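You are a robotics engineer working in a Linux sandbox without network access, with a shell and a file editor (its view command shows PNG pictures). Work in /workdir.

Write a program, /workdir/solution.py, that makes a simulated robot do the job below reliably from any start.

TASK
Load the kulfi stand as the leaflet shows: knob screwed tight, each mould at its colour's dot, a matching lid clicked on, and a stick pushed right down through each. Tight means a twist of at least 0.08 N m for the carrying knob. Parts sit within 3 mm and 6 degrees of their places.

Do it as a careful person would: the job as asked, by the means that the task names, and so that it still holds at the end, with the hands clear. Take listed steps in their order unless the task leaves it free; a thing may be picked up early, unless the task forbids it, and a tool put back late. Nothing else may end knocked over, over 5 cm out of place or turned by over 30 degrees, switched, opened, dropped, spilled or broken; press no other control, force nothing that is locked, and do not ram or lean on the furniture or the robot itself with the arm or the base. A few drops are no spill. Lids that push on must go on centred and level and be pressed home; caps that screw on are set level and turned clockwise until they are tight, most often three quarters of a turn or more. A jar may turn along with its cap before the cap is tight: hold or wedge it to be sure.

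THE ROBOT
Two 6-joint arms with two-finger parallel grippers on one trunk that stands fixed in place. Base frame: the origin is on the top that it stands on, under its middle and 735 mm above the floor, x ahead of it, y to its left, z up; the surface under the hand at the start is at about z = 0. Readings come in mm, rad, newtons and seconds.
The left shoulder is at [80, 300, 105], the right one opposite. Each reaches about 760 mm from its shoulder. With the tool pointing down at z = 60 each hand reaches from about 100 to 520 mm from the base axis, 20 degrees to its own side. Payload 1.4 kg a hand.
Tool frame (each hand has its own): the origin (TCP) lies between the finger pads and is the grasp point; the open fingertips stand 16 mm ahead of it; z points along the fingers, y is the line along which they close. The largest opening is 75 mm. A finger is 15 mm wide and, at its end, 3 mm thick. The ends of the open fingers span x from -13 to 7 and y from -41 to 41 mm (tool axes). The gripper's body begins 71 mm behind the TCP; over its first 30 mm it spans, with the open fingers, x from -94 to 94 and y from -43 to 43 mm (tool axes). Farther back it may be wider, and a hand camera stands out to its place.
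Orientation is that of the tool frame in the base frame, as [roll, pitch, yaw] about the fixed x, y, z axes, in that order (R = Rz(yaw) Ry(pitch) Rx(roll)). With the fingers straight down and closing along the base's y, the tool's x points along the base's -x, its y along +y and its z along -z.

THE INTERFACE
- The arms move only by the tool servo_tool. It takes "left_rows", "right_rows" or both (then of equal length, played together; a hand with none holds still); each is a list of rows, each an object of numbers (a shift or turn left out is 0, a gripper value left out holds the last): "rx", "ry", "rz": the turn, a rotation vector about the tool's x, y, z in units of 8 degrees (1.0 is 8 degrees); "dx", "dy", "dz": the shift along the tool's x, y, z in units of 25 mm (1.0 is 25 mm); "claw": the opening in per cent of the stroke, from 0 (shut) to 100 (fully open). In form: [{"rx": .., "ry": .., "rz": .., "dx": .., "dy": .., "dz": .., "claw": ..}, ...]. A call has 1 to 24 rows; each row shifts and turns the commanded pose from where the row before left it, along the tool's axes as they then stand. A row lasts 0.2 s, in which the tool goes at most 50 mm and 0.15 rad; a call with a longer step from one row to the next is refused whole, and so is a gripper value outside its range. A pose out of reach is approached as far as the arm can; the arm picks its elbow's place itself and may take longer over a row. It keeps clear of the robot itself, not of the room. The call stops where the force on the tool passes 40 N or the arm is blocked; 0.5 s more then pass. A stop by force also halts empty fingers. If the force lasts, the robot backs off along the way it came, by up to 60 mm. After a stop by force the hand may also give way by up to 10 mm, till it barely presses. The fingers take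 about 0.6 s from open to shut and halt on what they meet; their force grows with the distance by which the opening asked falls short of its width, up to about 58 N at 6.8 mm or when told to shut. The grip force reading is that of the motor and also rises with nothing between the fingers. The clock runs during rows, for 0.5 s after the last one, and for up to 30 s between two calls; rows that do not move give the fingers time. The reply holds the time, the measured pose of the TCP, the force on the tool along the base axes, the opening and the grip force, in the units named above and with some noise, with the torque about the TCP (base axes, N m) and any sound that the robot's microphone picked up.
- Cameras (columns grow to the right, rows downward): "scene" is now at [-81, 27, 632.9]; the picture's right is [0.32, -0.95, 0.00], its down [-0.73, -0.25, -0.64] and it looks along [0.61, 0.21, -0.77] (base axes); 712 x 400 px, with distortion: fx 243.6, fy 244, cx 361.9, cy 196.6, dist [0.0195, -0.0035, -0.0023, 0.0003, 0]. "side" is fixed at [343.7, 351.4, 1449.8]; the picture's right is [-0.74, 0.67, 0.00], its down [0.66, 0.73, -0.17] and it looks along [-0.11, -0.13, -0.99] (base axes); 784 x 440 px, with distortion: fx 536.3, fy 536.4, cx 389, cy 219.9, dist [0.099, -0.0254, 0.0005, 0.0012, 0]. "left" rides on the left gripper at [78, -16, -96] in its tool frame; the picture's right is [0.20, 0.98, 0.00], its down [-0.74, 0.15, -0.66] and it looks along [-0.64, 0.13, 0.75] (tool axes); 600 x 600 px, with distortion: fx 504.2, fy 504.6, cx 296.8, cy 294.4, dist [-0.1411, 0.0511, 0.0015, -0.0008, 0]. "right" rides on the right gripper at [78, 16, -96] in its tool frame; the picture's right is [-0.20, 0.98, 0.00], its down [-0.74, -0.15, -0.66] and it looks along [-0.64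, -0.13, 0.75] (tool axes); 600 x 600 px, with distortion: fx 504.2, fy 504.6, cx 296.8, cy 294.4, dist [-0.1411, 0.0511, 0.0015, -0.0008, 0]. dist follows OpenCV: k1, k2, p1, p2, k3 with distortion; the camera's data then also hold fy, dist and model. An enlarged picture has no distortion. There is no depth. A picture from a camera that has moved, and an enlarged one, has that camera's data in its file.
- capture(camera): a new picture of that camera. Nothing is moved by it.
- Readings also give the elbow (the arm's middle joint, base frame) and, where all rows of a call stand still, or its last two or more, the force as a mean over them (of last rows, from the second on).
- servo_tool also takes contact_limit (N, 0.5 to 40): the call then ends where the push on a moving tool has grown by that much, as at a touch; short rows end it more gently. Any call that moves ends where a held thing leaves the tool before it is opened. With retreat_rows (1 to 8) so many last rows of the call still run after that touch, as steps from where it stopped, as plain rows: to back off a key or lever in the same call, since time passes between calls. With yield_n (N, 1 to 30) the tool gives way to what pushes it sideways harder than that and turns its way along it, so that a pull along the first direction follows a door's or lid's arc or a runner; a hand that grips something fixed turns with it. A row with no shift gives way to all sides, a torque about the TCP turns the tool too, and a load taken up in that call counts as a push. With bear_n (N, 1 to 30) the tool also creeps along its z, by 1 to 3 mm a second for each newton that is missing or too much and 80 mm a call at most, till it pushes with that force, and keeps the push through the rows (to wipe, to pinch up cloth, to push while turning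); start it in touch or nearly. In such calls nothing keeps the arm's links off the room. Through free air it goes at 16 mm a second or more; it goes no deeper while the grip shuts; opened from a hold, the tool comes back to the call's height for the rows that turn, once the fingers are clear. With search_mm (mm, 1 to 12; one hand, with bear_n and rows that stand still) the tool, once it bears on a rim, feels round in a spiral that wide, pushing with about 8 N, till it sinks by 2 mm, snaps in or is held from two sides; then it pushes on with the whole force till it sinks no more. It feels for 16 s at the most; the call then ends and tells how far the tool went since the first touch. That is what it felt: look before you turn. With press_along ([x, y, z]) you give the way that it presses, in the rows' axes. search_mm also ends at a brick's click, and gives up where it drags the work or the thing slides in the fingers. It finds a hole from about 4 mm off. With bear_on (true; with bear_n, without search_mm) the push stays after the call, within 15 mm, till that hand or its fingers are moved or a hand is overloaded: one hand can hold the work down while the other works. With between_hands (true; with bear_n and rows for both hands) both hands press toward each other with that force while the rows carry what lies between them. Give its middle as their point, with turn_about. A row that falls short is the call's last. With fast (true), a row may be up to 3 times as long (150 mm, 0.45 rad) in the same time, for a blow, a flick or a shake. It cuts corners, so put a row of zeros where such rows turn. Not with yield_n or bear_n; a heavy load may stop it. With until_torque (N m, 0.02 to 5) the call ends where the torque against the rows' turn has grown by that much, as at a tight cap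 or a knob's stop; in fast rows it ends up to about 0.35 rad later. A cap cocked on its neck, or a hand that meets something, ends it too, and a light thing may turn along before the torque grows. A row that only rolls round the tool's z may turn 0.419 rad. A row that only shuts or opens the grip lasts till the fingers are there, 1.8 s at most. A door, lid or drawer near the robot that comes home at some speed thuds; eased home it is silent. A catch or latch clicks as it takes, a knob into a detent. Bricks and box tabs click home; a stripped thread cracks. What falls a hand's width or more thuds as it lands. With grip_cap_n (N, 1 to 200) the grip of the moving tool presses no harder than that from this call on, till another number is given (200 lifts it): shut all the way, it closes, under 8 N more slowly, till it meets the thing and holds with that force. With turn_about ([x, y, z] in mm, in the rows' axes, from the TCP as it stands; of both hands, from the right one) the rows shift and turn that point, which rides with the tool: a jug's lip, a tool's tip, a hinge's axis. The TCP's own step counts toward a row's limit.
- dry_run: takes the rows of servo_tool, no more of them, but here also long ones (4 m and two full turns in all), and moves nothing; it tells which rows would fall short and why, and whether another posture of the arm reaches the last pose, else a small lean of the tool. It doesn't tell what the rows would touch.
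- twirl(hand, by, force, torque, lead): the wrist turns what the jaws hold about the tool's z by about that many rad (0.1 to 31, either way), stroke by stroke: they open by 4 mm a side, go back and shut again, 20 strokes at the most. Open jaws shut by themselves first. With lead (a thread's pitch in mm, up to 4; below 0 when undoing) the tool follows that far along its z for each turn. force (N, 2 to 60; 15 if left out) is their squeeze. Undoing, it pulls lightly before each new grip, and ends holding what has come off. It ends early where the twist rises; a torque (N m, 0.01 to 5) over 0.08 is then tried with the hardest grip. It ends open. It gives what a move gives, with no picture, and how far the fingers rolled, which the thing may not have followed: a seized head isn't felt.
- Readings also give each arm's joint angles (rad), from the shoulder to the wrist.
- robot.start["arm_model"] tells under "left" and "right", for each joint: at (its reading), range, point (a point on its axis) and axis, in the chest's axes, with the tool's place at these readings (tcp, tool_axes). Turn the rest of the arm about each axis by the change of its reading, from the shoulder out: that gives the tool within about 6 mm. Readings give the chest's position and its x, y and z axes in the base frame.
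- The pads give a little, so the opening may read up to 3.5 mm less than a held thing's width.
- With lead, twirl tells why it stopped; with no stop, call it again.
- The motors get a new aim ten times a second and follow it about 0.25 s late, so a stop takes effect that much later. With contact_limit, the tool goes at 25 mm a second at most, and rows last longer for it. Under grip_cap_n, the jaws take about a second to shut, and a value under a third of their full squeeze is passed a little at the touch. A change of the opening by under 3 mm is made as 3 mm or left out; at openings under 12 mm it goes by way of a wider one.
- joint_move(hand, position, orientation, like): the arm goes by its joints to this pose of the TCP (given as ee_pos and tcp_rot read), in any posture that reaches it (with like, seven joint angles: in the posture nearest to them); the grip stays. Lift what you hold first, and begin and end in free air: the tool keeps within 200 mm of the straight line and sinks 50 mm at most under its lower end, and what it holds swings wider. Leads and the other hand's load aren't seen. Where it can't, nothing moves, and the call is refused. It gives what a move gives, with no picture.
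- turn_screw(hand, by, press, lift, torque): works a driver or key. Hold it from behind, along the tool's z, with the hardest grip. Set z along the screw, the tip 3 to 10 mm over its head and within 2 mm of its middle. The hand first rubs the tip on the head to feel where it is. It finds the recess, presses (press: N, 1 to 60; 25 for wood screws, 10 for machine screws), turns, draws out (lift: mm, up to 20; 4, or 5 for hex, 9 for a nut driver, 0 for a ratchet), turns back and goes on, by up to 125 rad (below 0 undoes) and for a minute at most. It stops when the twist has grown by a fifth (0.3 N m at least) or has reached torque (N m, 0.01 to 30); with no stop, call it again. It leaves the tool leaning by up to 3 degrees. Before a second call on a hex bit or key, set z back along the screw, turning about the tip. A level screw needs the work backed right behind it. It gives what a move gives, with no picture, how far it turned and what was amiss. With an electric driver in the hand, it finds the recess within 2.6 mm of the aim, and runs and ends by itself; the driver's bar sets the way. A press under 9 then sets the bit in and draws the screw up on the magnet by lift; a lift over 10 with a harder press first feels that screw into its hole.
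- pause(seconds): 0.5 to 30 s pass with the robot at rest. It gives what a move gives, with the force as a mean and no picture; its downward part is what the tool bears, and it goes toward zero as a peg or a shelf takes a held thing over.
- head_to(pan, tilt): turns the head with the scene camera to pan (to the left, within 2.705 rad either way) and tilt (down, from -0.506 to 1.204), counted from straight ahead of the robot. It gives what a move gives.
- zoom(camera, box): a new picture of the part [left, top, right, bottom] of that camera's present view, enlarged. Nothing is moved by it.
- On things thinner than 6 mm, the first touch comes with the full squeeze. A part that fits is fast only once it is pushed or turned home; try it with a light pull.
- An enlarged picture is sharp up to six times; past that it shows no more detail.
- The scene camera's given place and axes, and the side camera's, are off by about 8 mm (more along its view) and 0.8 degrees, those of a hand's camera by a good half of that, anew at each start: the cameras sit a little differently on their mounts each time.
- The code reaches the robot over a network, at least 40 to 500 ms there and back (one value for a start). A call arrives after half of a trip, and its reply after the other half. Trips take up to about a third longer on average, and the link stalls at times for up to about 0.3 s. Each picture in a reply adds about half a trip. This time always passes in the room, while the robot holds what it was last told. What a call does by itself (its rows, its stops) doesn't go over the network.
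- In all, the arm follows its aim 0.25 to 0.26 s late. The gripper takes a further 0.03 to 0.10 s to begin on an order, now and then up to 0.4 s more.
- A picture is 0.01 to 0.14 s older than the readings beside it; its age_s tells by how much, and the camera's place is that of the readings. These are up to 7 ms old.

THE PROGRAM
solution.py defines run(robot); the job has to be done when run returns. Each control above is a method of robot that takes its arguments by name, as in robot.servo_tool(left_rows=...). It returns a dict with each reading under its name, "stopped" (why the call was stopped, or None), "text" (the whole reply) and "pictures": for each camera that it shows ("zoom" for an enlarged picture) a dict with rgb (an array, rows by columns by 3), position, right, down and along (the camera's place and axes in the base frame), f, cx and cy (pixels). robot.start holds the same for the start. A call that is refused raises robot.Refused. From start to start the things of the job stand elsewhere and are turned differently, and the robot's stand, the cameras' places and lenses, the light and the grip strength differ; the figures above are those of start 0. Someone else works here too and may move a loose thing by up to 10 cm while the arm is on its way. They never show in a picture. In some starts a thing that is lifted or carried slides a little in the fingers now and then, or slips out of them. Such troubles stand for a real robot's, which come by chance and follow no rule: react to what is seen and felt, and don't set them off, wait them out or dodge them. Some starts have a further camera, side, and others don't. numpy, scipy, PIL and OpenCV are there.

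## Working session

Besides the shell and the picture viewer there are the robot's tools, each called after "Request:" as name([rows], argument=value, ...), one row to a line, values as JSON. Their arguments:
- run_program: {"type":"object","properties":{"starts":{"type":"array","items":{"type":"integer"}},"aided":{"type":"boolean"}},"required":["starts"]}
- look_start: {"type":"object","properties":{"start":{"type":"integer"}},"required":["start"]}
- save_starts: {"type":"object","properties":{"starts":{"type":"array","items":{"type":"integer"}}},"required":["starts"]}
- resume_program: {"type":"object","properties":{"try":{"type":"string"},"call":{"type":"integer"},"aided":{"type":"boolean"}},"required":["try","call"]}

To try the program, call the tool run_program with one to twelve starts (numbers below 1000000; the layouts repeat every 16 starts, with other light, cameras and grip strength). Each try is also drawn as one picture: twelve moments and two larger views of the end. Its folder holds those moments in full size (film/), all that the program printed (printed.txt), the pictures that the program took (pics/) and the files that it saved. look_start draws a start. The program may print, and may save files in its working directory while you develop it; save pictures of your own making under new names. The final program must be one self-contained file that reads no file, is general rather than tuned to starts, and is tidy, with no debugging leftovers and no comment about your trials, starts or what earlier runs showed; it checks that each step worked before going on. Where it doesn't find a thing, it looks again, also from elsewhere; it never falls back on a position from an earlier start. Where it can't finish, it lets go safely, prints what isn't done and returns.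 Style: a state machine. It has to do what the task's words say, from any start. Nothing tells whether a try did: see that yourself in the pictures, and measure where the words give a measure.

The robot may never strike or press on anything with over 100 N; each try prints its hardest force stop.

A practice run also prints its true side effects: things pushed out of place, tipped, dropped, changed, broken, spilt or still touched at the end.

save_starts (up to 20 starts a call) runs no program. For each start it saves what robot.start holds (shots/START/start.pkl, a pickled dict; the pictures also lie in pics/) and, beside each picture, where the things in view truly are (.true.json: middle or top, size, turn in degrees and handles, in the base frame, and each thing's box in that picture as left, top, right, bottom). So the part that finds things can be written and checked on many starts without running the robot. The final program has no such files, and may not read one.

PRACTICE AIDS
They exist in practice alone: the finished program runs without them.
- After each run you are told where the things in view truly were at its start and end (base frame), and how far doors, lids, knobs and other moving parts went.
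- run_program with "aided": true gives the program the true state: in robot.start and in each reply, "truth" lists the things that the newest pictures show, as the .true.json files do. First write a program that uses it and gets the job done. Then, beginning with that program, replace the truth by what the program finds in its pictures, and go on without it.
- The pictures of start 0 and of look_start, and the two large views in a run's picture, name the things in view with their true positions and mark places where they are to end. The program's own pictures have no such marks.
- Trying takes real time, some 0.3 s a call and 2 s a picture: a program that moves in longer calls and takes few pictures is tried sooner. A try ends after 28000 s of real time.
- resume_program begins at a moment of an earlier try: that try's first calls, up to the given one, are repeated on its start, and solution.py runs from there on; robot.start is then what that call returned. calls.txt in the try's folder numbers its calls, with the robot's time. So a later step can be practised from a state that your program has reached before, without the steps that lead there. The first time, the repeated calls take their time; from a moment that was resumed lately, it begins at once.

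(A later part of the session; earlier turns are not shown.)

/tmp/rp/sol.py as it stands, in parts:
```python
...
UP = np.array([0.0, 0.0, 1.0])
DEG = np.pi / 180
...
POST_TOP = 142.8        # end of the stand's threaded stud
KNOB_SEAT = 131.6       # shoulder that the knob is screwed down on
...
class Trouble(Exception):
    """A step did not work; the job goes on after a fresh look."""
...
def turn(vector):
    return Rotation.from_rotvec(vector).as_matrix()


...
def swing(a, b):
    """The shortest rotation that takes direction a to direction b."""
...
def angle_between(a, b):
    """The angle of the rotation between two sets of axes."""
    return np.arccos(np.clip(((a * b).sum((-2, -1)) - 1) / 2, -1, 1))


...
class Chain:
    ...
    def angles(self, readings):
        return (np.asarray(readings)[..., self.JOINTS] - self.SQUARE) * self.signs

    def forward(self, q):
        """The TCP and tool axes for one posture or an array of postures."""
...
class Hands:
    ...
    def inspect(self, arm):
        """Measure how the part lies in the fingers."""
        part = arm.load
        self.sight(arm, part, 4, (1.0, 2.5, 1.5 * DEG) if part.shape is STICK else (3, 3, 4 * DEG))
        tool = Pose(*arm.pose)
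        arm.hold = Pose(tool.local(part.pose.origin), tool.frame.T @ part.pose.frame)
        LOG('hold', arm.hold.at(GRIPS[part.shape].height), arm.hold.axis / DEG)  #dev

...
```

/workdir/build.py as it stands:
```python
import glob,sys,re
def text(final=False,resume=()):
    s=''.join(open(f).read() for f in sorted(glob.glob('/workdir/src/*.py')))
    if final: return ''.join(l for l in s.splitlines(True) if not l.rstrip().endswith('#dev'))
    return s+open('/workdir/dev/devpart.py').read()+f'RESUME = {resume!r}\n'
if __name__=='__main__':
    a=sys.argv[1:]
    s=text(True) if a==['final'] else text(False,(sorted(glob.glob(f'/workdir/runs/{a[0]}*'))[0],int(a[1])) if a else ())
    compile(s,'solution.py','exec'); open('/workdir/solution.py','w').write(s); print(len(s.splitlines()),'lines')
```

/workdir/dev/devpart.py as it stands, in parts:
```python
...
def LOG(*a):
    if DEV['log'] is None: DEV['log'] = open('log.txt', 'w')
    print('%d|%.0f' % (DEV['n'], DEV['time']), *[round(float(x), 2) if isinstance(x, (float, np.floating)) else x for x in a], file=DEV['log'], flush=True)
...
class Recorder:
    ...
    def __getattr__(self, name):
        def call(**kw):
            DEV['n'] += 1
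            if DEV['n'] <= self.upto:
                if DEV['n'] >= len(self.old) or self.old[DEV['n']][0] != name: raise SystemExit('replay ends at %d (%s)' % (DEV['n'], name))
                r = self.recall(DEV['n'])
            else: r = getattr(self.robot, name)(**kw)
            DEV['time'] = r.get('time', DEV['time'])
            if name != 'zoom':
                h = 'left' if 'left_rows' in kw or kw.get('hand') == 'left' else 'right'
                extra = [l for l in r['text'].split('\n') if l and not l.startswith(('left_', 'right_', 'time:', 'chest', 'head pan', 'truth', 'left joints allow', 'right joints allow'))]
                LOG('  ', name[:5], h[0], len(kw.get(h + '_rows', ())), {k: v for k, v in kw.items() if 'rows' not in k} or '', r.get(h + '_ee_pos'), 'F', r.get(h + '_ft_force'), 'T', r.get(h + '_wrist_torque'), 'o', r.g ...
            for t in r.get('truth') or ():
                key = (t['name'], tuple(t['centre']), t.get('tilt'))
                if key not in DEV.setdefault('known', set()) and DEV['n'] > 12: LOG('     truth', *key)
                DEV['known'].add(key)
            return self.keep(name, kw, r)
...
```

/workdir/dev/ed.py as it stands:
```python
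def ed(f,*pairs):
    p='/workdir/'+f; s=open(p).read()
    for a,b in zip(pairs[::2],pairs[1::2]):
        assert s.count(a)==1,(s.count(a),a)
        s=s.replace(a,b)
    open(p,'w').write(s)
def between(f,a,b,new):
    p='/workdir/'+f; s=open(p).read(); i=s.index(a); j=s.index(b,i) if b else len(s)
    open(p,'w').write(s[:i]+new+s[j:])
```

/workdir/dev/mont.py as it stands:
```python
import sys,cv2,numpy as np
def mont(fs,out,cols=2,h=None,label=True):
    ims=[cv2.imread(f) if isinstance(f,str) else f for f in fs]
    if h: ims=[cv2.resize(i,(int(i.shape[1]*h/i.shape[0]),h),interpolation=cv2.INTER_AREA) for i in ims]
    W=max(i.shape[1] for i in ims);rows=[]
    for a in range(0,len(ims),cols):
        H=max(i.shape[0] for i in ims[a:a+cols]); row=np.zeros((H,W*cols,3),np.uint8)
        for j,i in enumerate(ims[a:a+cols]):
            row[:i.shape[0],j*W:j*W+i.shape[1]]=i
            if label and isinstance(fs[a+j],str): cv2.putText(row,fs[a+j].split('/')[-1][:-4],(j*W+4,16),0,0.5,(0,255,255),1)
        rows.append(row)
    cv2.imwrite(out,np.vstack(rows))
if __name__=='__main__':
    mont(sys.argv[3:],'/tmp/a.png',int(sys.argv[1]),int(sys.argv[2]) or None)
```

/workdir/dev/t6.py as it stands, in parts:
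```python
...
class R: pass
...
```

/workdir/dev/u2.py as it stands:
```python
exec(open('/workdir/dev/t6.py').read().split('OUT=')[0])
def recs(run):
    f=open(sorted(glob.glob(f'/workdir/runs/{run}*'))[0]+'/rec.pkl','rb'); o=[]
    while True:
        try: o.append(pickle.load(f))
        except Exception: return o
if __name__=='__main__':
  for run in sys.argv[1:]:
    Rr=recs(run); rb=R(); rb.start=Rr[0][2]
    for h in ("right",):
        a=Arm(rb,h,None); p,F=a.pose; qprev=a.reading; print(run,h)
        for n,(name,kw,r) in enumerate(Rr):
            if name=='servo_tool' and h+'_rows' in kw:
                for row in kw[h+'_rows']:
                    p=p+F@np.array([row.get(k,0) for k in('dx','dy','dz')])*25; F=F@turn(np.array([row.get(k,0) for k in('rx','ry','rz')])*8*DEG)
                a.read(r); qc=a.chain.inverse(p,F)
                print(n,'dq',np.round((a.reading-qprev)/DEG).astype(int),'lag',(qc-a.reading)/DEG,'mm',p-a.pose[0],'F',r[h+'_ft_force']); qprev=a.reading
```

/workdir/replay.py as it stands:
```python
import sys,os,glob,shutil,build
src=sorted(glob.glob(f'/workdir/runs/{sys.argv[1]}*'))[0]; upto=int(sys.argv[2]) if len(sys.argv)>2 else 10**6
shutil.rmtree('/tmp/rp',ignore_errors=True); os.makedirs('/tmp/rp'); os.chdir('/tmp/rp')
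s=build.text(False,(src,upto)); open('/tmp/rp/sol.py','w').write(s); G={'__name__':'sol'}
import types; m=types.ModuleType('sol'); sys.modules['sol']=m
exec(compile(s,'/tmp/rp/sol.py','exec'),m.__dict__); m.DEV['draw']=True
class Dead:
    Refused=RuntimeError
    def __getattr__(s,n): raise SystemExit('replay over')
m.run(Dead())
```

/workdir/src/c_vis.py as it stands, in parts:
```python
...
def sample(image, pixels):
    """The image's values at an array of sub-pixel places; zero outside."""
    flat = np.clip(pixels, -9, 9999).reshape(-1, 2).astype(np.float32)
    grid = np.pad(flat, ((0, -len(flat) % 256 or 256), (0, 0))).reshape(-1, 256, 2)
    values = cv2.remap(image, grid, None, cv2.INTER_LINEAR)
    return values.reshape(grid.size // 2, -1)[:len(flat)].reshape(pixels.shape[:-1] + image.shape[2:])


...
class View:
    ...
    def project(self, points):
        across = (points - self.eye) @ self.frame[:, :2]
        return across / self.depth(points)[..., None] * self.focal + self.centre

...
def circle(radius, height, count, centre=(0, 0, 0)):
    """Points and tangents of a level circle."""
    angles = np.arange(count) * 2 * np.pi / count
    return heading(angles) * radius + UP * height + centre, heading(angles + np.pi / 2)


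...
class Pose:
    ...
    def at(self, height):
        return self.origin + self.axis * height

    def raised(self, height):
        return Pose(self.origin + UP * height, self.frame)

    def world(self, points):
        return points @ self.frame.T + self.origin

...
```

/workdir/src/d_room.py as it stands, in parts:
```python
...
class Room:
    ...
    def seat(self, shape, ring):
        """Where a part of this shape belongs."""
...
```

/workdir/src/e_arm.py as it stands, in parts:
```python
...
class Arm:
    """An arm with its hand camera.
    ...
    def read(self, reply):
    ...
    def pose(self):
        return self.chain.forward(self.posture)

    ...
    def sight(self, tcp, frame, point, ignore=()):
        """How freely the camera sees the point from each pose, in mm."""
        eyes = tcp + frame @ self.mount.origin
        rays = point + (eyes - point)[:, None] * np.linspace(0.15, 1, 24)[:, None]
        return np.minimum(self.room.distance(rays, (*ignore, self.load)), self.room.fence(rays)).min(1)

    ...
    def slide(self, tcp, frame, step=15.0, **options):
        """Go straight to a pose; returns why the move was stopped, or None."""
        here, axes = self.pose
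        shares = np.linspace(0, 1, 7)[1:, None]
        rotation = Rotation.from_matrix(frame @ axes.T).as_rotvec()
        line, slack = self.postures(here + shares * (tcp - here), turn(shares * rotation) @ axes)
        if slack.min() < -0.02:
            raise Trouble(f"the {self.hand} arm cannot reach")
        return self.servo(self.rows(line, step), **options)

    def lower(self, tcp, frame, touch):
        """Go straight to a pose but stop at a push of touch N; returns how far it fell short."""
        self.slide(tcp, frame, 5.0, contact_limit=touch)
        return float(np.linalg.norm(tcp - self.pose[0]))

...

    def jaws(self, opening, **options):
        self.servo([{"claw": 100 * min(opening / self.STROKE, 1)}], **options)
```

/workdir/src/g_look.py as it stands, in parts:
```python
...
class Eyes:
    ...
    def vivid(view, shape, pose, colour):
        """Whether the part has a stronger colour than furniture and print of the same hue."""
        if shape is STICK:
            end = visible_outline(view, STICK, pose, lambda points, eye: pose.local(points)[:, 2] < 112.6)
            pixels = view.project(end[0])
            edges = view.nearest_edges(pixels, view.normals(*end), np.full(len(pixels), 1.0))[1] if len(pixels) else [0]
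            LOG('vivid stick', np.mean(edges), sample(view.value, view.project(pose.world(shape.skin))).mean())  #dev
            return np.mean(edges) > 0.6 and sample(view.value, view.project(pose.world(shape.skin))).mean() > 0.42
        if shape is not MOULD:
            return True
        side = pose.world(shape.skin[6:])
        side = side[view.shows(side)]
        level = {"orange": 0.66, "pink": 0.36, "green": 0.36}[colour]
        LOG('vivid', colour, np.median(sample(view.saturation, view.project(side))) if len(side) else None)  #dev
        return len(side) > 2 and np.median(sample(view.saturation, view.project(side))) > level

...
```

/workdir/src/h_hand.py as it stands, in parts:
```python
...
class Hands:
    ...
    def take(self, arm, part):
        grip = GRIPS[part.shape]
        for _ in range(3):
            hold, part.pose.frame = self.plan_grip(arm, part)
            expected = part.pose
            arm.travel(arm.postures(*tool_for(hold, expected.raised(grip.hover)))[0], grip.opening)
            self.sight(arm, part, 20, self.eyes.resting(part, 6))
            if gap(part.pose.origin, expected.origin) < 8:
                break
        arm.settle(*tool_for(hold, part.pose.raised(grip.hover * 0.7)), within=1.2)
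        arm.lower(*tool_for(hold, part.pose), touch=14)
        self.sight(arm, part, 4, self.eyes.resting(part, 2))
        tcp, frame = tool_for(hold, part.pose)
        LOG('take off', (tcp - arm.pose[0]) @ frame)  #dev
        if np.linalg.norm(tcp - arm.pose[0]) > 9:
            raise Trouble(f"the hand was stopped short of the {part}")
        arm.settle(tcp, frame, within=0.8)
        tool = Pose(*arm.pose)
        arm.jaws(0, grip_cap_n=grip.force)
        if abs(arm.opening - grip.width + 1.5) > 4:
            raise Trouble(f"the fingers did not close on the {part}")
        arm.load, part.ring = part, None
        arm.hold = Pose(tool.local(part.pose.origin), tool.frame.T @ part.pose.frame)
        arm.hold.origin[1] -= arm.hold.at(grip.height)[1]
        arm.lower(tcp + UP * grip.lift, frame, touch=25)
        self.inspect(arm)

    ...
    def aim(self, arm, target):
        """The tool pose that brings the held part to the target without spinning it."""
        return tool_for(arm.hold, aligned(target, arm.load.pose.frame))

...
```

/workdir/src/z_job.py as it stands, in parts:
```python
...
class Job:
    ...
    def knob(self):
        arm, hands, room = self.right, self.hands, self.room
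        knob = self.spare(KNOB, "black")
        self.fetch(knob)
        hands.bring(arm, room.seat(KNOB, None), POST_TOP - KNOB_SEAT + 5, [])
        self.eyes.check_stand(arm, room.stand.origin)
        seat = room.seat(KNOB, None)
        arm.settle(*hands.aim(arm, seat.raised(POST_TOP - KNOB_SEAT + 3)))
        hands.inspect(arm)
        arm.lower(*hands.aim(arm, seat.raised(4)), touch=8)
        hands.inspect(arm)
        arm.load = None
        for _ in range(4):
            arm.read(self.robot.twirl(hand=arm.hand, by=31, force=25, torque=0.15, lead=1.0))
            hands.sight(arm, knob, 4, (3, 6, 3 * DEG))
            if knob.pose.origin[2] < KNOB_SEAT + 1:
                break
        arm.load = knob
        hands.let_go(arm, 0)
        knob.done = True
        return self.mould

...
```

View /tmp/a.png

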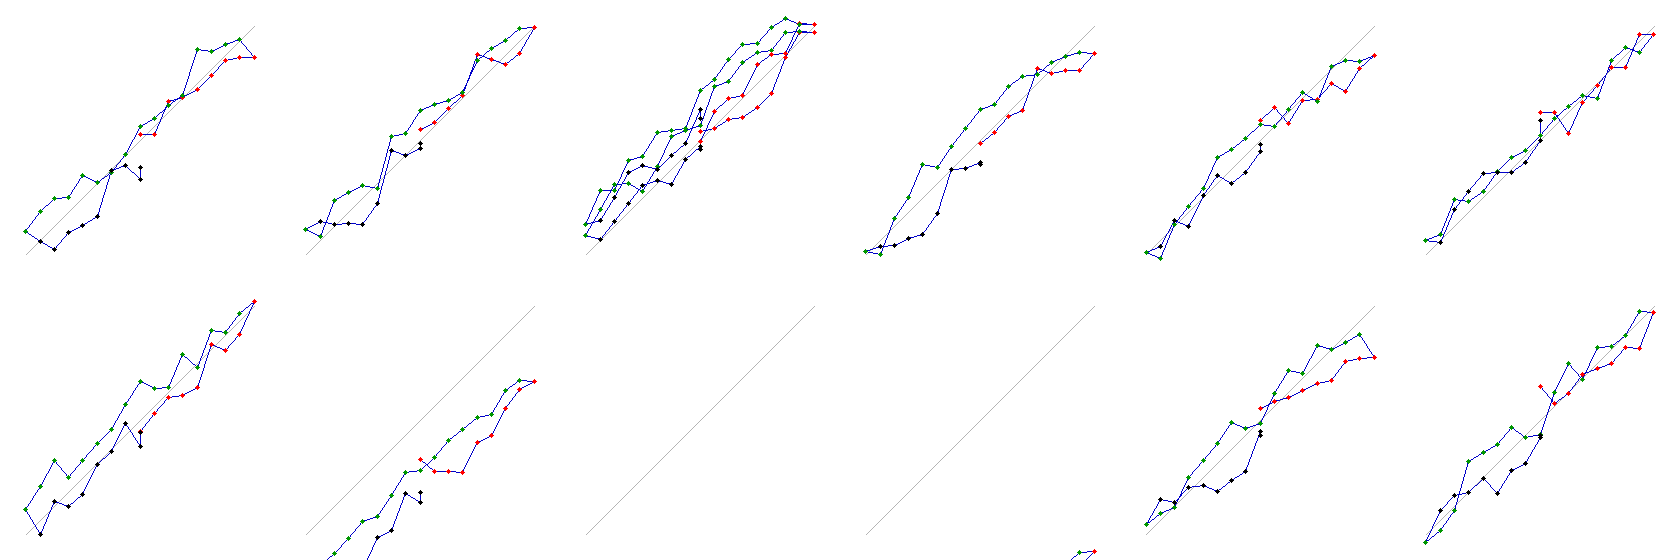

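```bash
cd /workdir && cat > dev/u6.py <<'E'
exec(open('/workdir/dev/u2.py').read().split("if __name__")[0])
im=np.full((560,1680,3),255,np.uint8)
for k,s in enumerate((2,9)):
    Rr=recs(f'012_start{s}'); rb=R(); rb.start=Rr[0][2]; c=Arm(rb,'right',None).stated
    o=pickle.load(open(f'/workdir/runs/012_start{s}/exp.pkl','rb'))
    qc=np.array([x[1] for x in o]); qm=np.array([c.angles(r[2]['right_joint angles']) for r in Rr[1:]]); qf=np.array([x[2] for x in o])
    P=np.array([r[2]['right_ee_pos'] for r in Rr[1:]]); print('diff finer',(qm-qf).std(0)/DEG,'pos vs FK',(c.forward(qm)[0]-P).std(0))
    print('left still',np.std([r[2]['left_joint angles'] for r in Rr[1:]],0)/DEG,np.std([r[2]['left_tcp_rot'] for r in Rr[1:]],0)/DEG,np.std([r[2]['left_ee_pos'] for r in Rr[1:]],0),np.std([r[2]['left_ft_force'] for r in Rr[1:]],0))
    for j in range(6):
        off=(qm-qc)[1:35,j].mean()
        Q=np.column_stack([(qc[1:35,j]-qc[1,j])/DEG*95+140+280*j,-(qm[1:35,j]-qc[1,j]-off)/DEG*95+140+280*k]).astype(np.int32)
        cv2.line(im,(280*j+26,280*k+254),(280*j+254,280*k+26),(180,180,180)); cv2.polylines(im,[Q],False,(200,0,0))
        for i,p in enumerate(Q): cv2.circle(im,tuple(map(int,p)),2,(0,0,255) if i<9 else (0,150,0) if i<25 else (0,0,0),-1)
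cv2.imwrite('/tmp/a.png',im)
E
python3 dev/u6.py
```

```text
diff finer [0.05 0.06 0.06 0.04 0.06 0.05] pos vs FK [0.23 0.18 0.25]
left still [0. 0. 0. 0. 0. 0. 0.] [0. 0. 0.] [0.   0.05 0.  ] [0.46 0.46 0.54]
diff finer [0.07 0.05 0.05 0.05 0.06 0.07] pos vs FK [0.22 0.21 0.22]
left still [0.   0.01 0.   0.   0.   0.   0.  ] [0. 0. 0.] [0.   0.06 0.03] [0.46 0.48 0.47]
```

View /tmp/a.png

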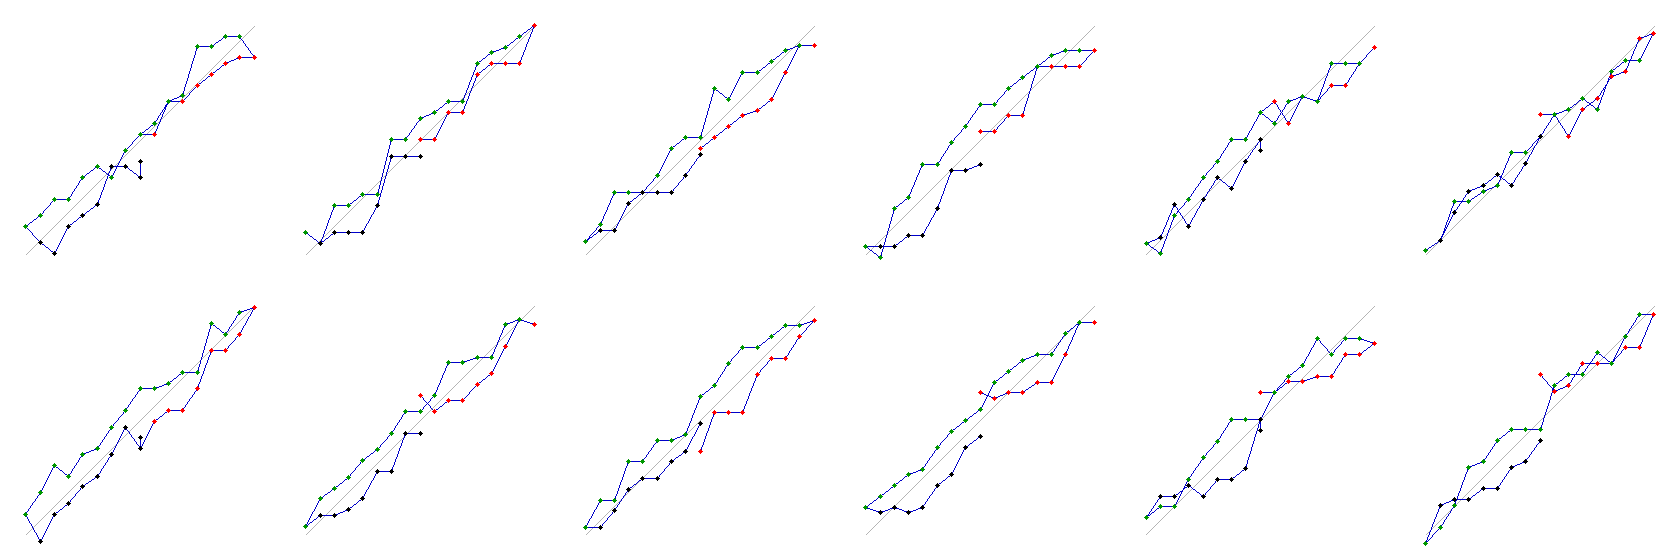

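```bash
cd /workdir && python3 - <<'E'
import sys; sys.path.insert(0,'/workdir/dev')
from ed import *
between('src/e_arm.py','    def lower(','    def jaws(','''    def creep(self, tcp, frame, touch=22):
        """Go slowly to a pose unless something is in the way; returns how far it fell short.

        Friction in the joints can pass for a touch, so a stop counts only when it recurs.
        """
        for attempt in range(4):
            before = self.pose[0]
            stopped = self.slide(tcp, frame, 5.0, contact_limit=touch)
            if not stopped or (attempt and np.linalg.norm(self.pose[0] - before) < 1.5):
                break
        return float(np.linalg.norm(tcp - self.pose[0]))

    def settle(self, tcp, frame, within=0.7):
        """Go to a pose near by, and correct what the soft joints leave of the way."""
        tip = self.hold.origin if self.load else np.array([0, 0, 12.0])
        for _ in range(7):
            here, axes = self.pose
            off = tcp + frame @ tip - here - axes @ tip
            LOG('settle', off, angle_between(frame, axes) / DEG)  #dev
            if np.hypot(off[0], off[1]) < within and abs(off[2]) < 2 * within and angle_between(frame, axes) < 1.2 * DEG:
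                return
            share = 1.0 if np.linalg.norm(off) > 3 else 0.8
            rotation = Rotation.from_matrix(frame @ axes.T).as_rotvec()
            if self.slide(here + share * (tcp - here), turn(share * rotation) @ axes, 8.0):
                raise Trouble(f"the {self.hand} arm was stopped")

''')
import re
for f in ('src/h_hand.py','src/z_job.py'):
    s=open(f).read(); s=re.sub(r'arm\.lower\((.*), touch=\d+\)',r'arm.creep(\1)',s); open(f,'w').write(s)
ed('src/h_hand.py','within=1.2)','within=2)','arm.settle(tcp, frame, within=0.8)','arm.settle(tcp, frame, within=1)')
ed('src/z_job.py',"arm.creep(*hands.aim(arm, seat.raised(4)))","arm.creep(*hands.aim(arm, seat.raised(POST_TOP - KNOB_SEAT - 4)))")
ed('src/g_look.py','np.mean(edges) > 0.6 and sample(view.value, view.project(pose.world(shape.skin))).mean() > 0.42','np.mean(edges) > 0.7 and sample(view.value, view.project(pose.world(shape.skin))).mean() > 0.25')
ed('dev/devpart.py',"r.get('stopped') or ''","(r.get('stopped') or '')[:70]")
E
python3 build.py 011 65
```

```text
1609 lines
```

Request:
resume_program(try="011_start2", call=65, aided=true)

```text
start 2: the program ran to its end; ended at 488 s after 158 calls; force stops 0; side effects: none; picture: runs/013_start2/film.png
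truly, at the start (base frame, mm): pista kulfi mould middle [262.0, 442.0, 57.0], turned -90.0 degrees; bamboo stick middle [208.0, -335.0, 70.0], turned -90.0 degrees; mango kulfi mould middle [188.0, 361.0, 57.0], turned -90.0 degrees; bamboo stick middle [278.0, -335.0, 70.0], turned -90.0 degrees; rose kulfi mould middle [337.0, 442.0, 57.0], turned -90.0 degrees; bamboo stick middle [348.0, -335.0, 70.0], turned -90.0 degrees; pista kulfi mould middle [338.0, 362.0, 57.0], turned -90.0 degrees; bamboo stick middle [228.0, -385.0, 70.0], turned -90.0 degrees; mango kulfi mould middle [187.0, 441.0, 57.0], turned -90.0 degrees; bamboo stick middle [298.0, -385.0, 70.0], turned -90.0 degrees; rose kulfi mould middle [263.0, 362.0, 57.0], turned -90.0 degrees; bamboo stick middle [368.0, -385.0, 70.0], turned -90.0 degrees; carrying knob middle [373.0, -70.0, 29.0], turned -90.0 degrees; mould lid middle [264.0, 187.0, 21.0], turned -90.0 degrees; mould lid middle [342.0, 272.0, 21.0], turned -90.0 degrees; mould lid middle [184.0, 271.0, 21.0], turned -90.0 degrees
truly, at the end (base frame, mm): pista kulfi mould middle [262.0, 442.0, 57.0], turned -90.0 degrees; mango kulfi mould middle [340.0, -223.0, 63.0], turned 38.0 degrees; rose kulfi mould middle [337.0, 442.0, 57.0], turned -90.0 degrees; pista kulfi mould middle [190.0, 84.0, 45.0], turned 180.0 degrees; mango kulfi mould middle [187.0, 441.0, 57.0], turned -90.0 degrees; bamboo stick middle [298.0, -385.0, 70.0], turned -90.0 degrees; rose kulfi mould middle [340.0, -157.0, 63.0], turned 137.0 degrees; bamboo stick middle [368.0, -385.0, 70.0], turned -90.0 degrees; carrying knob middle [283.0, -190.0, 153.0], turned 163.0 degrees; mould lid middle [264.0, 187.0, 21.0], turned -90.0 degrees; mould lid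 middle [342.0, 272.0, 21.0], turned -90.0 degrees; mould lid middle [184.0, 271.0, 21.0], turned -90.0 degrees; mould lid middle [343.0, 187.0, 21.0], turned -90.0 degrees; mould lid middle [180.0, 176.0, 21.0], turned 141.0 degrees; mould lid middle [265.0, 260.0, 21.0], turned 38.0 degrees; kulfi parts board middle [263.0, 317.0, 19.0], turned -90.0 degrees
~~~~~~~~~^^^^^^^^^^^^^^^^^^
  File "solution.py", line 1330, in take
    self.inspect(arm)
    ~~~~~~~~~~~~^^^^^
  File "solution.py", line 1335, in inspect
    self.sight(arm, part, 4, (1.0, 2.5, 1.5 * DEG) if part.shape is STICK else (3, 3, 4 * DEG))
    ~~~~~~~~~~^^^^^^^^^^^^^^^^^^^^^^^^^^^^^^^^^^^^^^^^^^^^^^^^^^^^^^^^^^^^^^^^^^^^^^^^^^^^^^^^^
  File "solution.py", line 1302, in sight
    raise Trouble(f"the {part} is not where it was")
<run_path>.Trouble: the green mould is not where it was
```

```bash
cd /workdir && sed -n '/STATE knob/,/STATE mould/p' runs/013_start2/log.txt | cut -c1-420 | grep -v "truth \(mould lid\|bamboo\|pista\|rose\|mango\)"; python3 - <<'E'
exec(open('/workdir/dev/u2.py').read().split("if __name__")[0])
for n,k,r in recs('013'):
    if n=='twirl': print([l for l in r['text'].split('\n') if not l.startswith(('left','right_','chest','head','truth'))])
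E
```

```text
65|84 STATE knob
65|84 plan_grip knob cost 46.34 tilt 0.0
66|117    servo r 15  [370.2, -70.6, 77.6] F [-6.1, -4.7, -1.9] T [0.04, -0.03, -0.01] o 46.1 0.1  
67|117 see knob True sup 0.91 [372.61 -63.54  13.33] lean 0.37 d [-2.1   0.08  0.95]
67|117 settle [  4.11   0.42 -14.8 ] 0.47
68|118    servo r 3  [375.8, -67.5, 64.3] F [0.1, 0.4, 2.3] T [-0.03, 0.1, 0.05] o 46.1 0.0  
68|118 settle [-1.93 -2.99 -2.08] 0.69
69|119    servo r 1  [373.3, -70.6, 59.7] F [-9.5, -8.5, -2.8] T [0.09, -0.03, 0.09] o 46.1 0.0  
69|119 settle [0.61 0.35 2.62] 0.56
70|121    servo r 7 {'contact_limit': 22} [374.6, -71.0, 32.8] F [0.3, 1.6, 1.4] T [-0.04, 0.1, -0.02] o 46.1 0.1  
71|121 see knob True sup 0.9 [374.07 -64.26  13.61] lean 0.36 d [ 1.46 -0.74  0.27]
71|121 take off [-0.82 -0.47  1.34]
71|121 settle [ 0.91  0.19 -1.35] 0.3
72|123    servo r 1 {'grip_cap_n': 30} [373.7, -71.5, 30.9] F [-3.0, -1.7, -0.4] T [-0.02, -0.17, 0.01] o 28.0 30.6  
72|123      truth carrying knob (374.0, -70.0, 29.0) 0
73|125    servo r 8 {'contact_limit': 22} [377.1, -70.7, 57.1] F [-1.6, -1.0, -1.3] T [0.05, -0.04, -0.04] o 28.0 31.1  
73|125      truth carrying knob (377.0, -68.0, 56.0) 0
74|125 see knob True sup 0.92 [377.18 -62.76  40.79] lean 0.28 d [0.61 0.55 2.49]
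74|125 hold [-1.85 -0.06 -1.33] [  0.2   -0.26 -57.29]
74|125 bring knob cost 24.29
75|128    servo r 9  [315.0, -164.5, 167.7] F [4.1, 2.9, 4.5] T [-0.06, 0.01, 0.01] o 28.0 30.6  
75|128      truth carrying knob (314.0, -162.0, 167.0) 5
76|129    servo r 3  [284.8, -191.2, 165.4] F [5.0, 3.4, 2.1] T [0.06, -0.04, 0.0] o 28.0 31.0  
76|129      truth carrying knob (284.0, -188.0, 165.0) 1
77|129 see knob True sup 0.87 [ 285.92 -184.87  148.39] lean 0.19 d [-0.43 -0.13 -0.31]
77|129 hold [-1.76 -0.04 -1.45] [  0.25  -0.27 -57.29]
78|129 see check stand sup 0.83 [ 284.37 -187.32   63.54] lean 0.24 d [-0.93 -1.42 -0.46]
78|129 settle [-1.36 -2.56 -2.96] 0.4
79|130    servo r 1  [281.7, -195.7, 163.2] F [5.2, 1.9, 2.5] T [0.04, 0.12, 0.02] o 28.0 30.8  
79|130      truth carrying knob (280.0, -192.0, 162.0) 0
79|130 settle [ 1.51  2.08 -1.23] 0.25
80|131    servo r 1  [281.4, -194.7, 163.0] F [-0.8, -0.6, -0.1] T [-0.01, 0.02, 0.03] o 28.0 31.2  
80|131      truth carrying knob (281.0, -192.0, 162.0) 0
80|131 settle [ 1.83  1.08 -1.03] 0.13
81|132    servo r 1  [282.3, -193.8, 161.9] F [-3.0, -1.3, -2.8] T [-0.03, 0.04, 0.02] o 28.0 30.9  
81|132 settle [0.93 0.16 0.07] 0.13
82|132    servo r 1  [282.2, -194.1, 162.0] F [-1.6, -1.0, -1.0] T [-0.04, 0.03, 0.05] o 28.0 30.6  
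82|132 settle [ 1.03  0.47 -0.03] 0.13
83|133    servo r 1  [284.2, -193.0, 162.0] F [-0.3, 0.1, 1.5] T [-0.07, 0.04, 0.0] o 28.0 31.0  
83|133      truth carrying knob (284.0, -191.0, 161.0) 0
83|133 settle [-0.98 -0.68 -0.05] 0.34
84|134    servo r 1  [284.0, -193.5, 161.8] F [1.3, -0.1, 1.0] T [0.01, 0.06, 0.06] o 28.0 30.4  
84|134      truth carrying knob (283.0, -191.0, 161.0) 0
84|134 settle [-0.76 -0.16  0.16] 0.11
85|135    servo r 1  [283.9, -193.5, 161.8] F [0.4, -0.3, 0.8] T [-0.01, 0.01, 0.0] o 28.0 31.2  
86|135 see knob True sup 0.86 [ 285.04 -187.66  144.82] lean 0.42 d [-0.24 -0.52 -0.35]
86|135 hold [-1.78 -0.05 -1.42] [  0.26  -0.26 -57.29]
87|136    servo r 3 {'contact_limit': 22} [283.8, -192.9, 156.8] F [2.0, 2.4, 2.3] T [-0.16, 0.04, 0.04] o 28.0 30.6  
87|136      truth carrying knob (283.0, -191.0, 156.0) 0
88|136 see knob True sup 0.86 [ 285.27 -186.78  139.89] lean 0.1 d [-0.08 -0.31 -0.29]
88|136 hold [-1.77 -0.05 -1.44] [  0.26  -0.26 -57.29]
89|196    twirl r 0 {'hand': 'right', 'by': 31, 'force': 25, 'torque': 0.15, 'lead': 1.0} [284.0, -196.2, 118.5] F [-0.4, -0.6, -0.2] T [-0.02, 0.01, 0.01] o 75.0 0.2  fingers rolled: 1.955 strokes: 4
89|196      truth carrying knob (283.0, -190.0, 153.0) 0
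90|196 see knob True sup 0.94 [ 285.74 -186.87  136.93] lean 0.39 d [ 0.49 -0.18 -2.96]
91|258    twirl r 0 {'hand': 'right', 'by': 31, 'force': 25, 'torque': 0.15, 'lead': 1.0} [282.8, -201.5, 114.1] F [0.8, 0.7, 0.3] T [-0.03, 0.0, 0.01] o 74.9 0.1  fingers rolled: 0.052 strokes: 3
92|258 see knob True sup 0.92 [ 285.81 -186.92  136.92] lean 0.46 d [ 0.08 -0.06 -0.01]
93|315    twirl r 0 {'hand': 'right', 'by': 31, 'force': 25, 'torque': 0.15, 'lead': 1.0} [277.7, -212.2, 103.4] F [-1.8, -0.5, -0.4] T [-0.03, -0.01, 0.0] o 0.0 35.9 the grip shut on nothing fingers rolled: 0.017 strokes: 1 stopped: the grip shut on nothing
94|315 see knob True sup 0.87 [ 285.49 -185.81  137.04] lean 0.36 d [-0.33  1.13  0.12]
95|317    twirl r 0 {'hand': 'right', 'by': 31, 'force': 25, 'torque': 0.15, 'lead': 1.0} [277.8, -212.2, 103.5] F [-1.1, -0.7, 0.0] T [-0.05, 0.0, 0.0] o 0.0 35.7 the jaws are shut, and hold nothing fingers rolled: 0.0 strokes: 0 stopped: the jaws are shut, and hold nothing
96|317 see knob True sup 0.84 [ 285.57 -185.85  136.98] lean 0.37 d [ 0.08 -0.04 -0.06]
97|318    servo r 1  [277.9, -211.7, 103.7] F [-1.3, 0.6, -1.4] T [-0.01, -0.03, -0.02] o 40.5 0.1  
98|319    servo r 1 {'contact_limit': 22} [277.9, -211.7, 103.8] F [-1.5, 0.2, -0.4] T [0.0, -0.04, -0.01] o 40.5 0.0  
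98|319 STATE mould
['time: 195.6', 'fingers rolled: 1.955', 'strokes: 4']
['time: 258.5', 'fingers rolled: 0.052', 'strokes: 3']
['time: 315.1', 'fingers rolled: 0.017', 'strokes: 1', 'stopped: the grip shut on nothing']
['time: 317.3', 'fingers rolled: 0.0', 'strokes: 0', 'stopped: the jaws are shut, and hold nothing']
```

View /workdir/runs/013_start2/film.png

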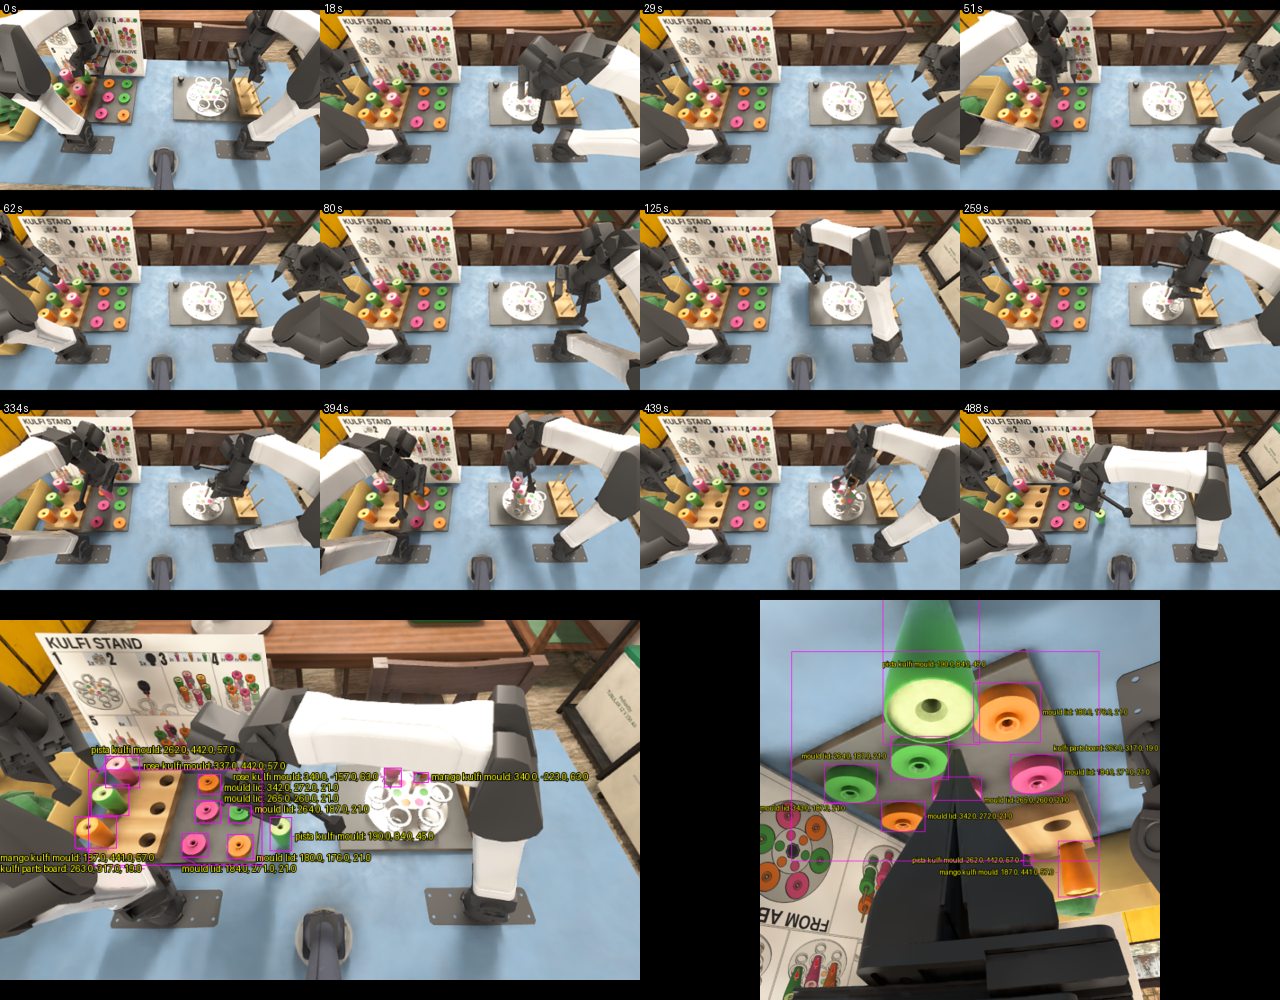

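```bash
cd /workdir && sed -n '/STATE mould/,$p' runs/013_start2/log.txt | cut -c1-200 | grep -v "truth \(mould lid\|bamboo\)" | sed 's/T \[[^]]*\]//; s/kulfi //' > /tmp/l.txt; head -62 /tmp/l.txt; echo ...; grep -n "seated\|short" /tmp/l.txt; tail -38 /tmp/l.txt | head -20; python3 replay.py 013 >/dev/null 2>&1; ls /tmp/rp/fits | awk -F_ '$1>=77 && $1<=96' | tr '\n' ' '; python3 dev/mont.py 4 420 /tmp/rp/fits/00{78,86,90,92}_*
```

```text
98|319 STATE mould
98|319 plan_grip pink mould cost 3.21 tilt 20.0
99|321    servo l 5  [263.6, 361.1, 133.4] F [-2.9, -3.1, -5.3]  o 58.0 0.0  
100|321 see pink mould True sup 0.81 [257.09 369.52  12.39] lean 1.82 d [-0.5   0.24  0.21]
100|321 settle [  1.12  -2.32 -12.3 ] 2.19
101|323    servo l 3  [266.2, 357.5, 122.0] F [-1.3, 0.6, 0.1]  o 58.0 0.1  
101|323 settle [-1.13  1.07 -1.3 ] 0.51
102|324    servo l 7 {'contact_limit': 22} [266.5, 358.1, 93.4] F [-0.5, -3.6, 0.8]  o 58.0 0.1  
103|324 see pink mould True sup 0.82 [257.03 369.7   12.61] lean 2.17 d [0.22 0.33 0.21]
103|324 take off [ 0.54  1.2  -0.02]
103|324 settle [-0.89  1.04 -0.16] 0.38
104|326    servo l 1  [266.2, 358.1, 92.8] F [-3.4, 0.4, -0.4]  o 58.0 0.1  
104|326 settle [-0.72  0.84  0.03] 0.48
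105|326    servo l 1  [265.4, 360.0, 92.5] F [0.7, 0.1, 0.6]  o 58.0 0.1  
105|326 settle [ 0.2  -1.05  0.35] 0.53
106|327    servo l 1  [265.3, 358.9, 91.8] F [0.0, 0.3, -0.5]  o 58.0 0.3  
106|327 settle [0.33 0.07 1.07] 0.26
107|329    servo l 1 {'grip_cap_n': 30} [265.2, 359.0, 91.8] F [-2.4, -0.7, 0.3]  o 40.5 30.6  
107|329      truth rose mould (262.0, 362.0, 57.0) 1
108|332    servo l 12 {'contact_limit': 22} [264.7, 359.1, 140.6] F [-2.1, -0.6, -4.7]  o 40.5 30.8  
108|332      truth rose mould (262.0, 362.0, 106.0) 1
109|332 see pink mould True sup 0.71 [257.97 369.14  61.77] lean 1.81 d [ 1.12 -0.11  0.37]
109|332 hold [-3.54  0.16 -1.07] [-18.93   1.09 -54.07]
109|332 bring pink mould cost 7.68
110|334    servo l 8  [269.4, 213.0, 140.4] F [-2.7, 0.8, -2.4]  o 40.5 30.5  
110|334      truth rose mould (274.0, 216.0, 106.0) 3
111|336    servo l 9  [174.0, 91.3, 97.8] F [2.6, 1.0, 0.4]  o 40.5 30.8  
111|336      truth rose mould (182.0, 91.0, 62.0) 2
112|336 see pink mould True sup 0.77 [182.33  93.32  19.49] lean 0.68 d [ 0.96 -0.58  0.26]
112|336 hold [-3.85  0.22 -0.74] [-18.96   1.14 -54.06]
112|336 settle [ -2.33  -3.32 -13.49] 0.68
113|338    servo l 3  [173.6, 87.7, 85.2] F [0.2, -0.8, 3.0]  o 40.5 30.2  
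113|338      truth rose mould (181.0, 87.0, 49.0) 1
113|338 settle [-0.12  0.28 -0.21] 0.18
114|339    servo l 3 {'contact_limit': 22} [173.6, 86.6, 80.8] F [0.7, -0.5, 3.0]  o 40.5 30.8  
114|339      truth rose mould (181.0, 86.0, 45.0) 1
115|340    servo l 1  [173.0, 86.5, 79.6] F [0.5, 0.4, 1.1]  o 53.3 0.2  
115|340      truth rose mould (182.0, 85.0, 45.0) 0
116|342    servo l 9 {'contact_limit': 22} [172.8, 85.9, 115.6] F [0.9, -0.8, -0.8]  o 53.3 0.0  
117|342 see pink mould True sup 0.84 [180.75  88.62   2.05] lean 0.88 d [ 1.03 -0.37  0.25]
118|346    servo l 15  [237.6, 411.7, 207.5] F [1.6, -2.7, -0.9]  o 53.3 0.0  
118|346 plan_grip pink mould cost 11.3 tilt 20.0
119|349    servo r 8  [274.0, -130.3, 216.8] F [-5.1, -1.2, -7.0]  o 58.4 0.0  
120|354    servo r 21  [181.9, 81.1, 123.0] F [-0.9, -5.2, -1.8]  o 58.4 0.1  
121|354 see pink mould True sup 0.8 [179.15  92.2    4.38] lean 0.58 d [-1.78  3.73  2.34]
121|354 settle [  2.64   4.16 -13.16] 0.61
122|356    servo r 3  [184.7, 86.4, 112.1] F [-0.4, -0.6, 1.3]  o 58.4 0.0  
122|356 settle [-0.38 -1.55 -2.72] 0.6
123|358    servo r 8 {'contact_limit': 22} [184.5, 85.8, 80.8] F [0.5, -1.3, 1.1]  o 58.4 0.1  
124|358 see pink mould True sup 0.76 [179.77  92.39   4.52] lean 0.53 d [0.64 0.27 0.14]
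124|358 take off [-0.3  -0.43 -1.37]
124|358 settle [ 0.37 -0.29  1.39] 0.14
125|360    servo r 1 {'grip_cap_n': 30} [185.7, 85.1, 77.7] F [0.2, -1.2, -0.5]  o 40.7 30.9  
126|363    servo r 12 {'contact_limit': 22} [184.9, 84.0, 128.3] F [-0.6, -1.8, -1.9]  o 40.7 30.1  
126|363      truth rose mould (181.0, 84.0, 95.0) 1
127|363 see pink mould True sup 0.72 [178.58  89.34  55.5 ] lean 1.02 d [-0.61 -0.55  2.96]
127|363 hold [-3.28 -0.21 -4.84] [-19.5   -0.46 -53.87]
127|363 bring pink mould cost 52.31
128|365    servo r 9  [292.2, -24.0, 153.9] F [0.2, 1.1, -1.8]  o 40.7 30.1  
128|365      truth rose mould (288.0, -22.0, 123.0) 1
129|367    servo r 8  [339.3, -161.5, 143.8] F [4.4, 2.7, 2.6]  o 40.7 29.8  
129|367      truth rose mould (337.0, -159.0, 115.0) 0
...
86:138|375 short 4.07
90:141|378 seated [-0.44  1.06 -0.16] [ 0.24  0.63 89.84]
189:187|438 short 3.96
193:190|441 seated [-0.39  1.99  0.1 ] [ 0.21  0.27 90.09]
217|479 settle [ 1.72  0.24 -0.67] 0.37
218|480    servo r 1  [184.0, 86.4, 78.5] F [0.7, 2.6, 1.8]  o 58.0 0.1  
218|480 settle [0.44 0.75 3.1 ] 0.34
219|481    servo r 1  [184.8, 86.9, 80.0] F [-1.3, -2.5, -2.9]  o 58.0 0.1  
219|481 settle [-0.38  0.25  1.59] 0.43
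220|482    servo r 1 {'grip_cap_n': 30} [185.6, 88.0, 81.2] F [0.3, 2.3, 0.0]  o 41.2 30.2  
220|482      truth pista mould (182.0, 87.0, 45.0) 1
221|486    servo r 12 {'contact_limit': 22} [186.4, 87.1, 131.5] F [1.1, 1.9, 0.3]  o 3.4 0.0 stopped in row 12 (right hand): the held thing left the tool; the comm stopped in r
221|486      truth pista mould (189.0, 84.0, 45.0) 1
222|487    servo r 1 {'contact_limit': 22} [184.6, 87.4, 130.8] F [1.0, 3.3, 2.5]  o 0.0 9.2  
222|487      truth pista mould (190.0, 84.0, 45.0) 0
223|487 see green mould False sup 0.13 [183.12  96.44  56.07] lean 1.32 d [2.66 2.76 0.76]
223|487 Traceback (most recent call last):
  File "solution.py", line 1606, in run
    try: _run(Recorder(robot, *RESUME))
         ~~~~^^^^^^^^^^^^^^^^^^^^^^^^^^
  File "solution.py", line 1536, in run
    Job(robot).run()
    ~~~~~~~~~~~~~~^^
  File "solution.py", line 1389, in run
0077_154.jpg 0078_155.jpg 0086_156.jpg 0088_157.jpg 0090_158.jpg 0092_159.jpg 0094_160.jpg 0096_161.jpg 
```

View /tmp/a.png

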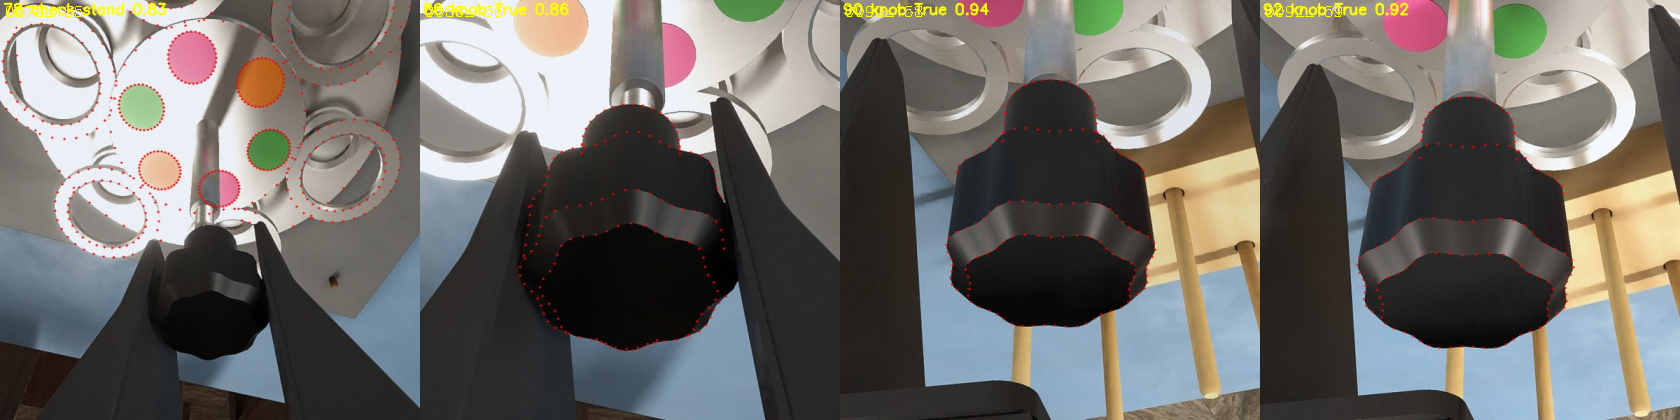

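```bash
cd /workdir && python3 - <<'E'
import sys; sys.path.insert(0,'/workdir/dev')
from ed import *
ed('src/e_arm.py','''        shares = np.linspace(0, 1, 7)[1:, None]
        rotation = Rotation.from_matrix(frame @ axes.T).as_rotvec()
        line, slack''','''        rotation = Rotation.from_matrix(frame @ axes.T).as_rotvec()
        shares = np.linspace(0, 1, 7 + int(np.linalg.norm(rotation) / 0.1))[1:, None]
        line, slack''')
between('src/z_job.py','''        arm.load = None
        for _ in range(4):''','''        knob.done = True''','''        arm.creep(*hands.aim(arm, seat.raised(4)))
        hands.inspect(arm)
        for _ in range(16):
            tcp, frame = arm.pose
            angle = min(arm.reading[5] + 100 * DEG, 170 * DEG)
            stopped = arm.slide(tcp - UP * (angle / (2 * np.pi) + 0.3), turn(-UP * angle) @ frame, until_torque=0.25)
            LOG('stroke', angle_between(frame, arm.pose[1]) / DEG, angle / DEG)  #dev
            if stopped:
                arm.read(self.robot.pause(seconds=1))
            arm.load = None
            arm.jaws(44)
            tcp, frame = arm.pose
            back = min(85 * DEG - arm.reading[5], 170 * DEG)
            arm.slide(tcp, turn(UP * back) @ frame)
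            hands.sight(arm, knob, 4, (3, 6, 3 * DEG))
            arm.settle(knob.pose.at(19.5), swing(arm.pose[1][:, 2], -knob.pose.axis) @ arm.pose[1])
            arm.jaws(0, grip_cap_n=25)
        return None
''')
ed('dev/devpart.py',"t.get('tilt'))","t.get('tilt'), t.get('turn') if 'knob' in t['name'] else '')")
E
python3 - <<'E'
exec(open('/workdir/dev/u2.py').read().split("if __name__")[0])
print([t for t in recs('013')[90][2]['truth'] if 'knob' in t['name']])
E
sed -i "s/t.get('turn') if/t.get('turned', t.get('turn', t.get('yaw'))) if/" dev/devpart.py; python3 build.py 013 88
```

```text
[{'name': 'carrying knob', 'centre': [283.0, -190.0, 153.0], 'size': [30.0, 30.0, 34.0], 'yaw': 154.0, 'tilt': 0, 'foot_top_z': [136.0, 170.0]}]
1619 lines
```

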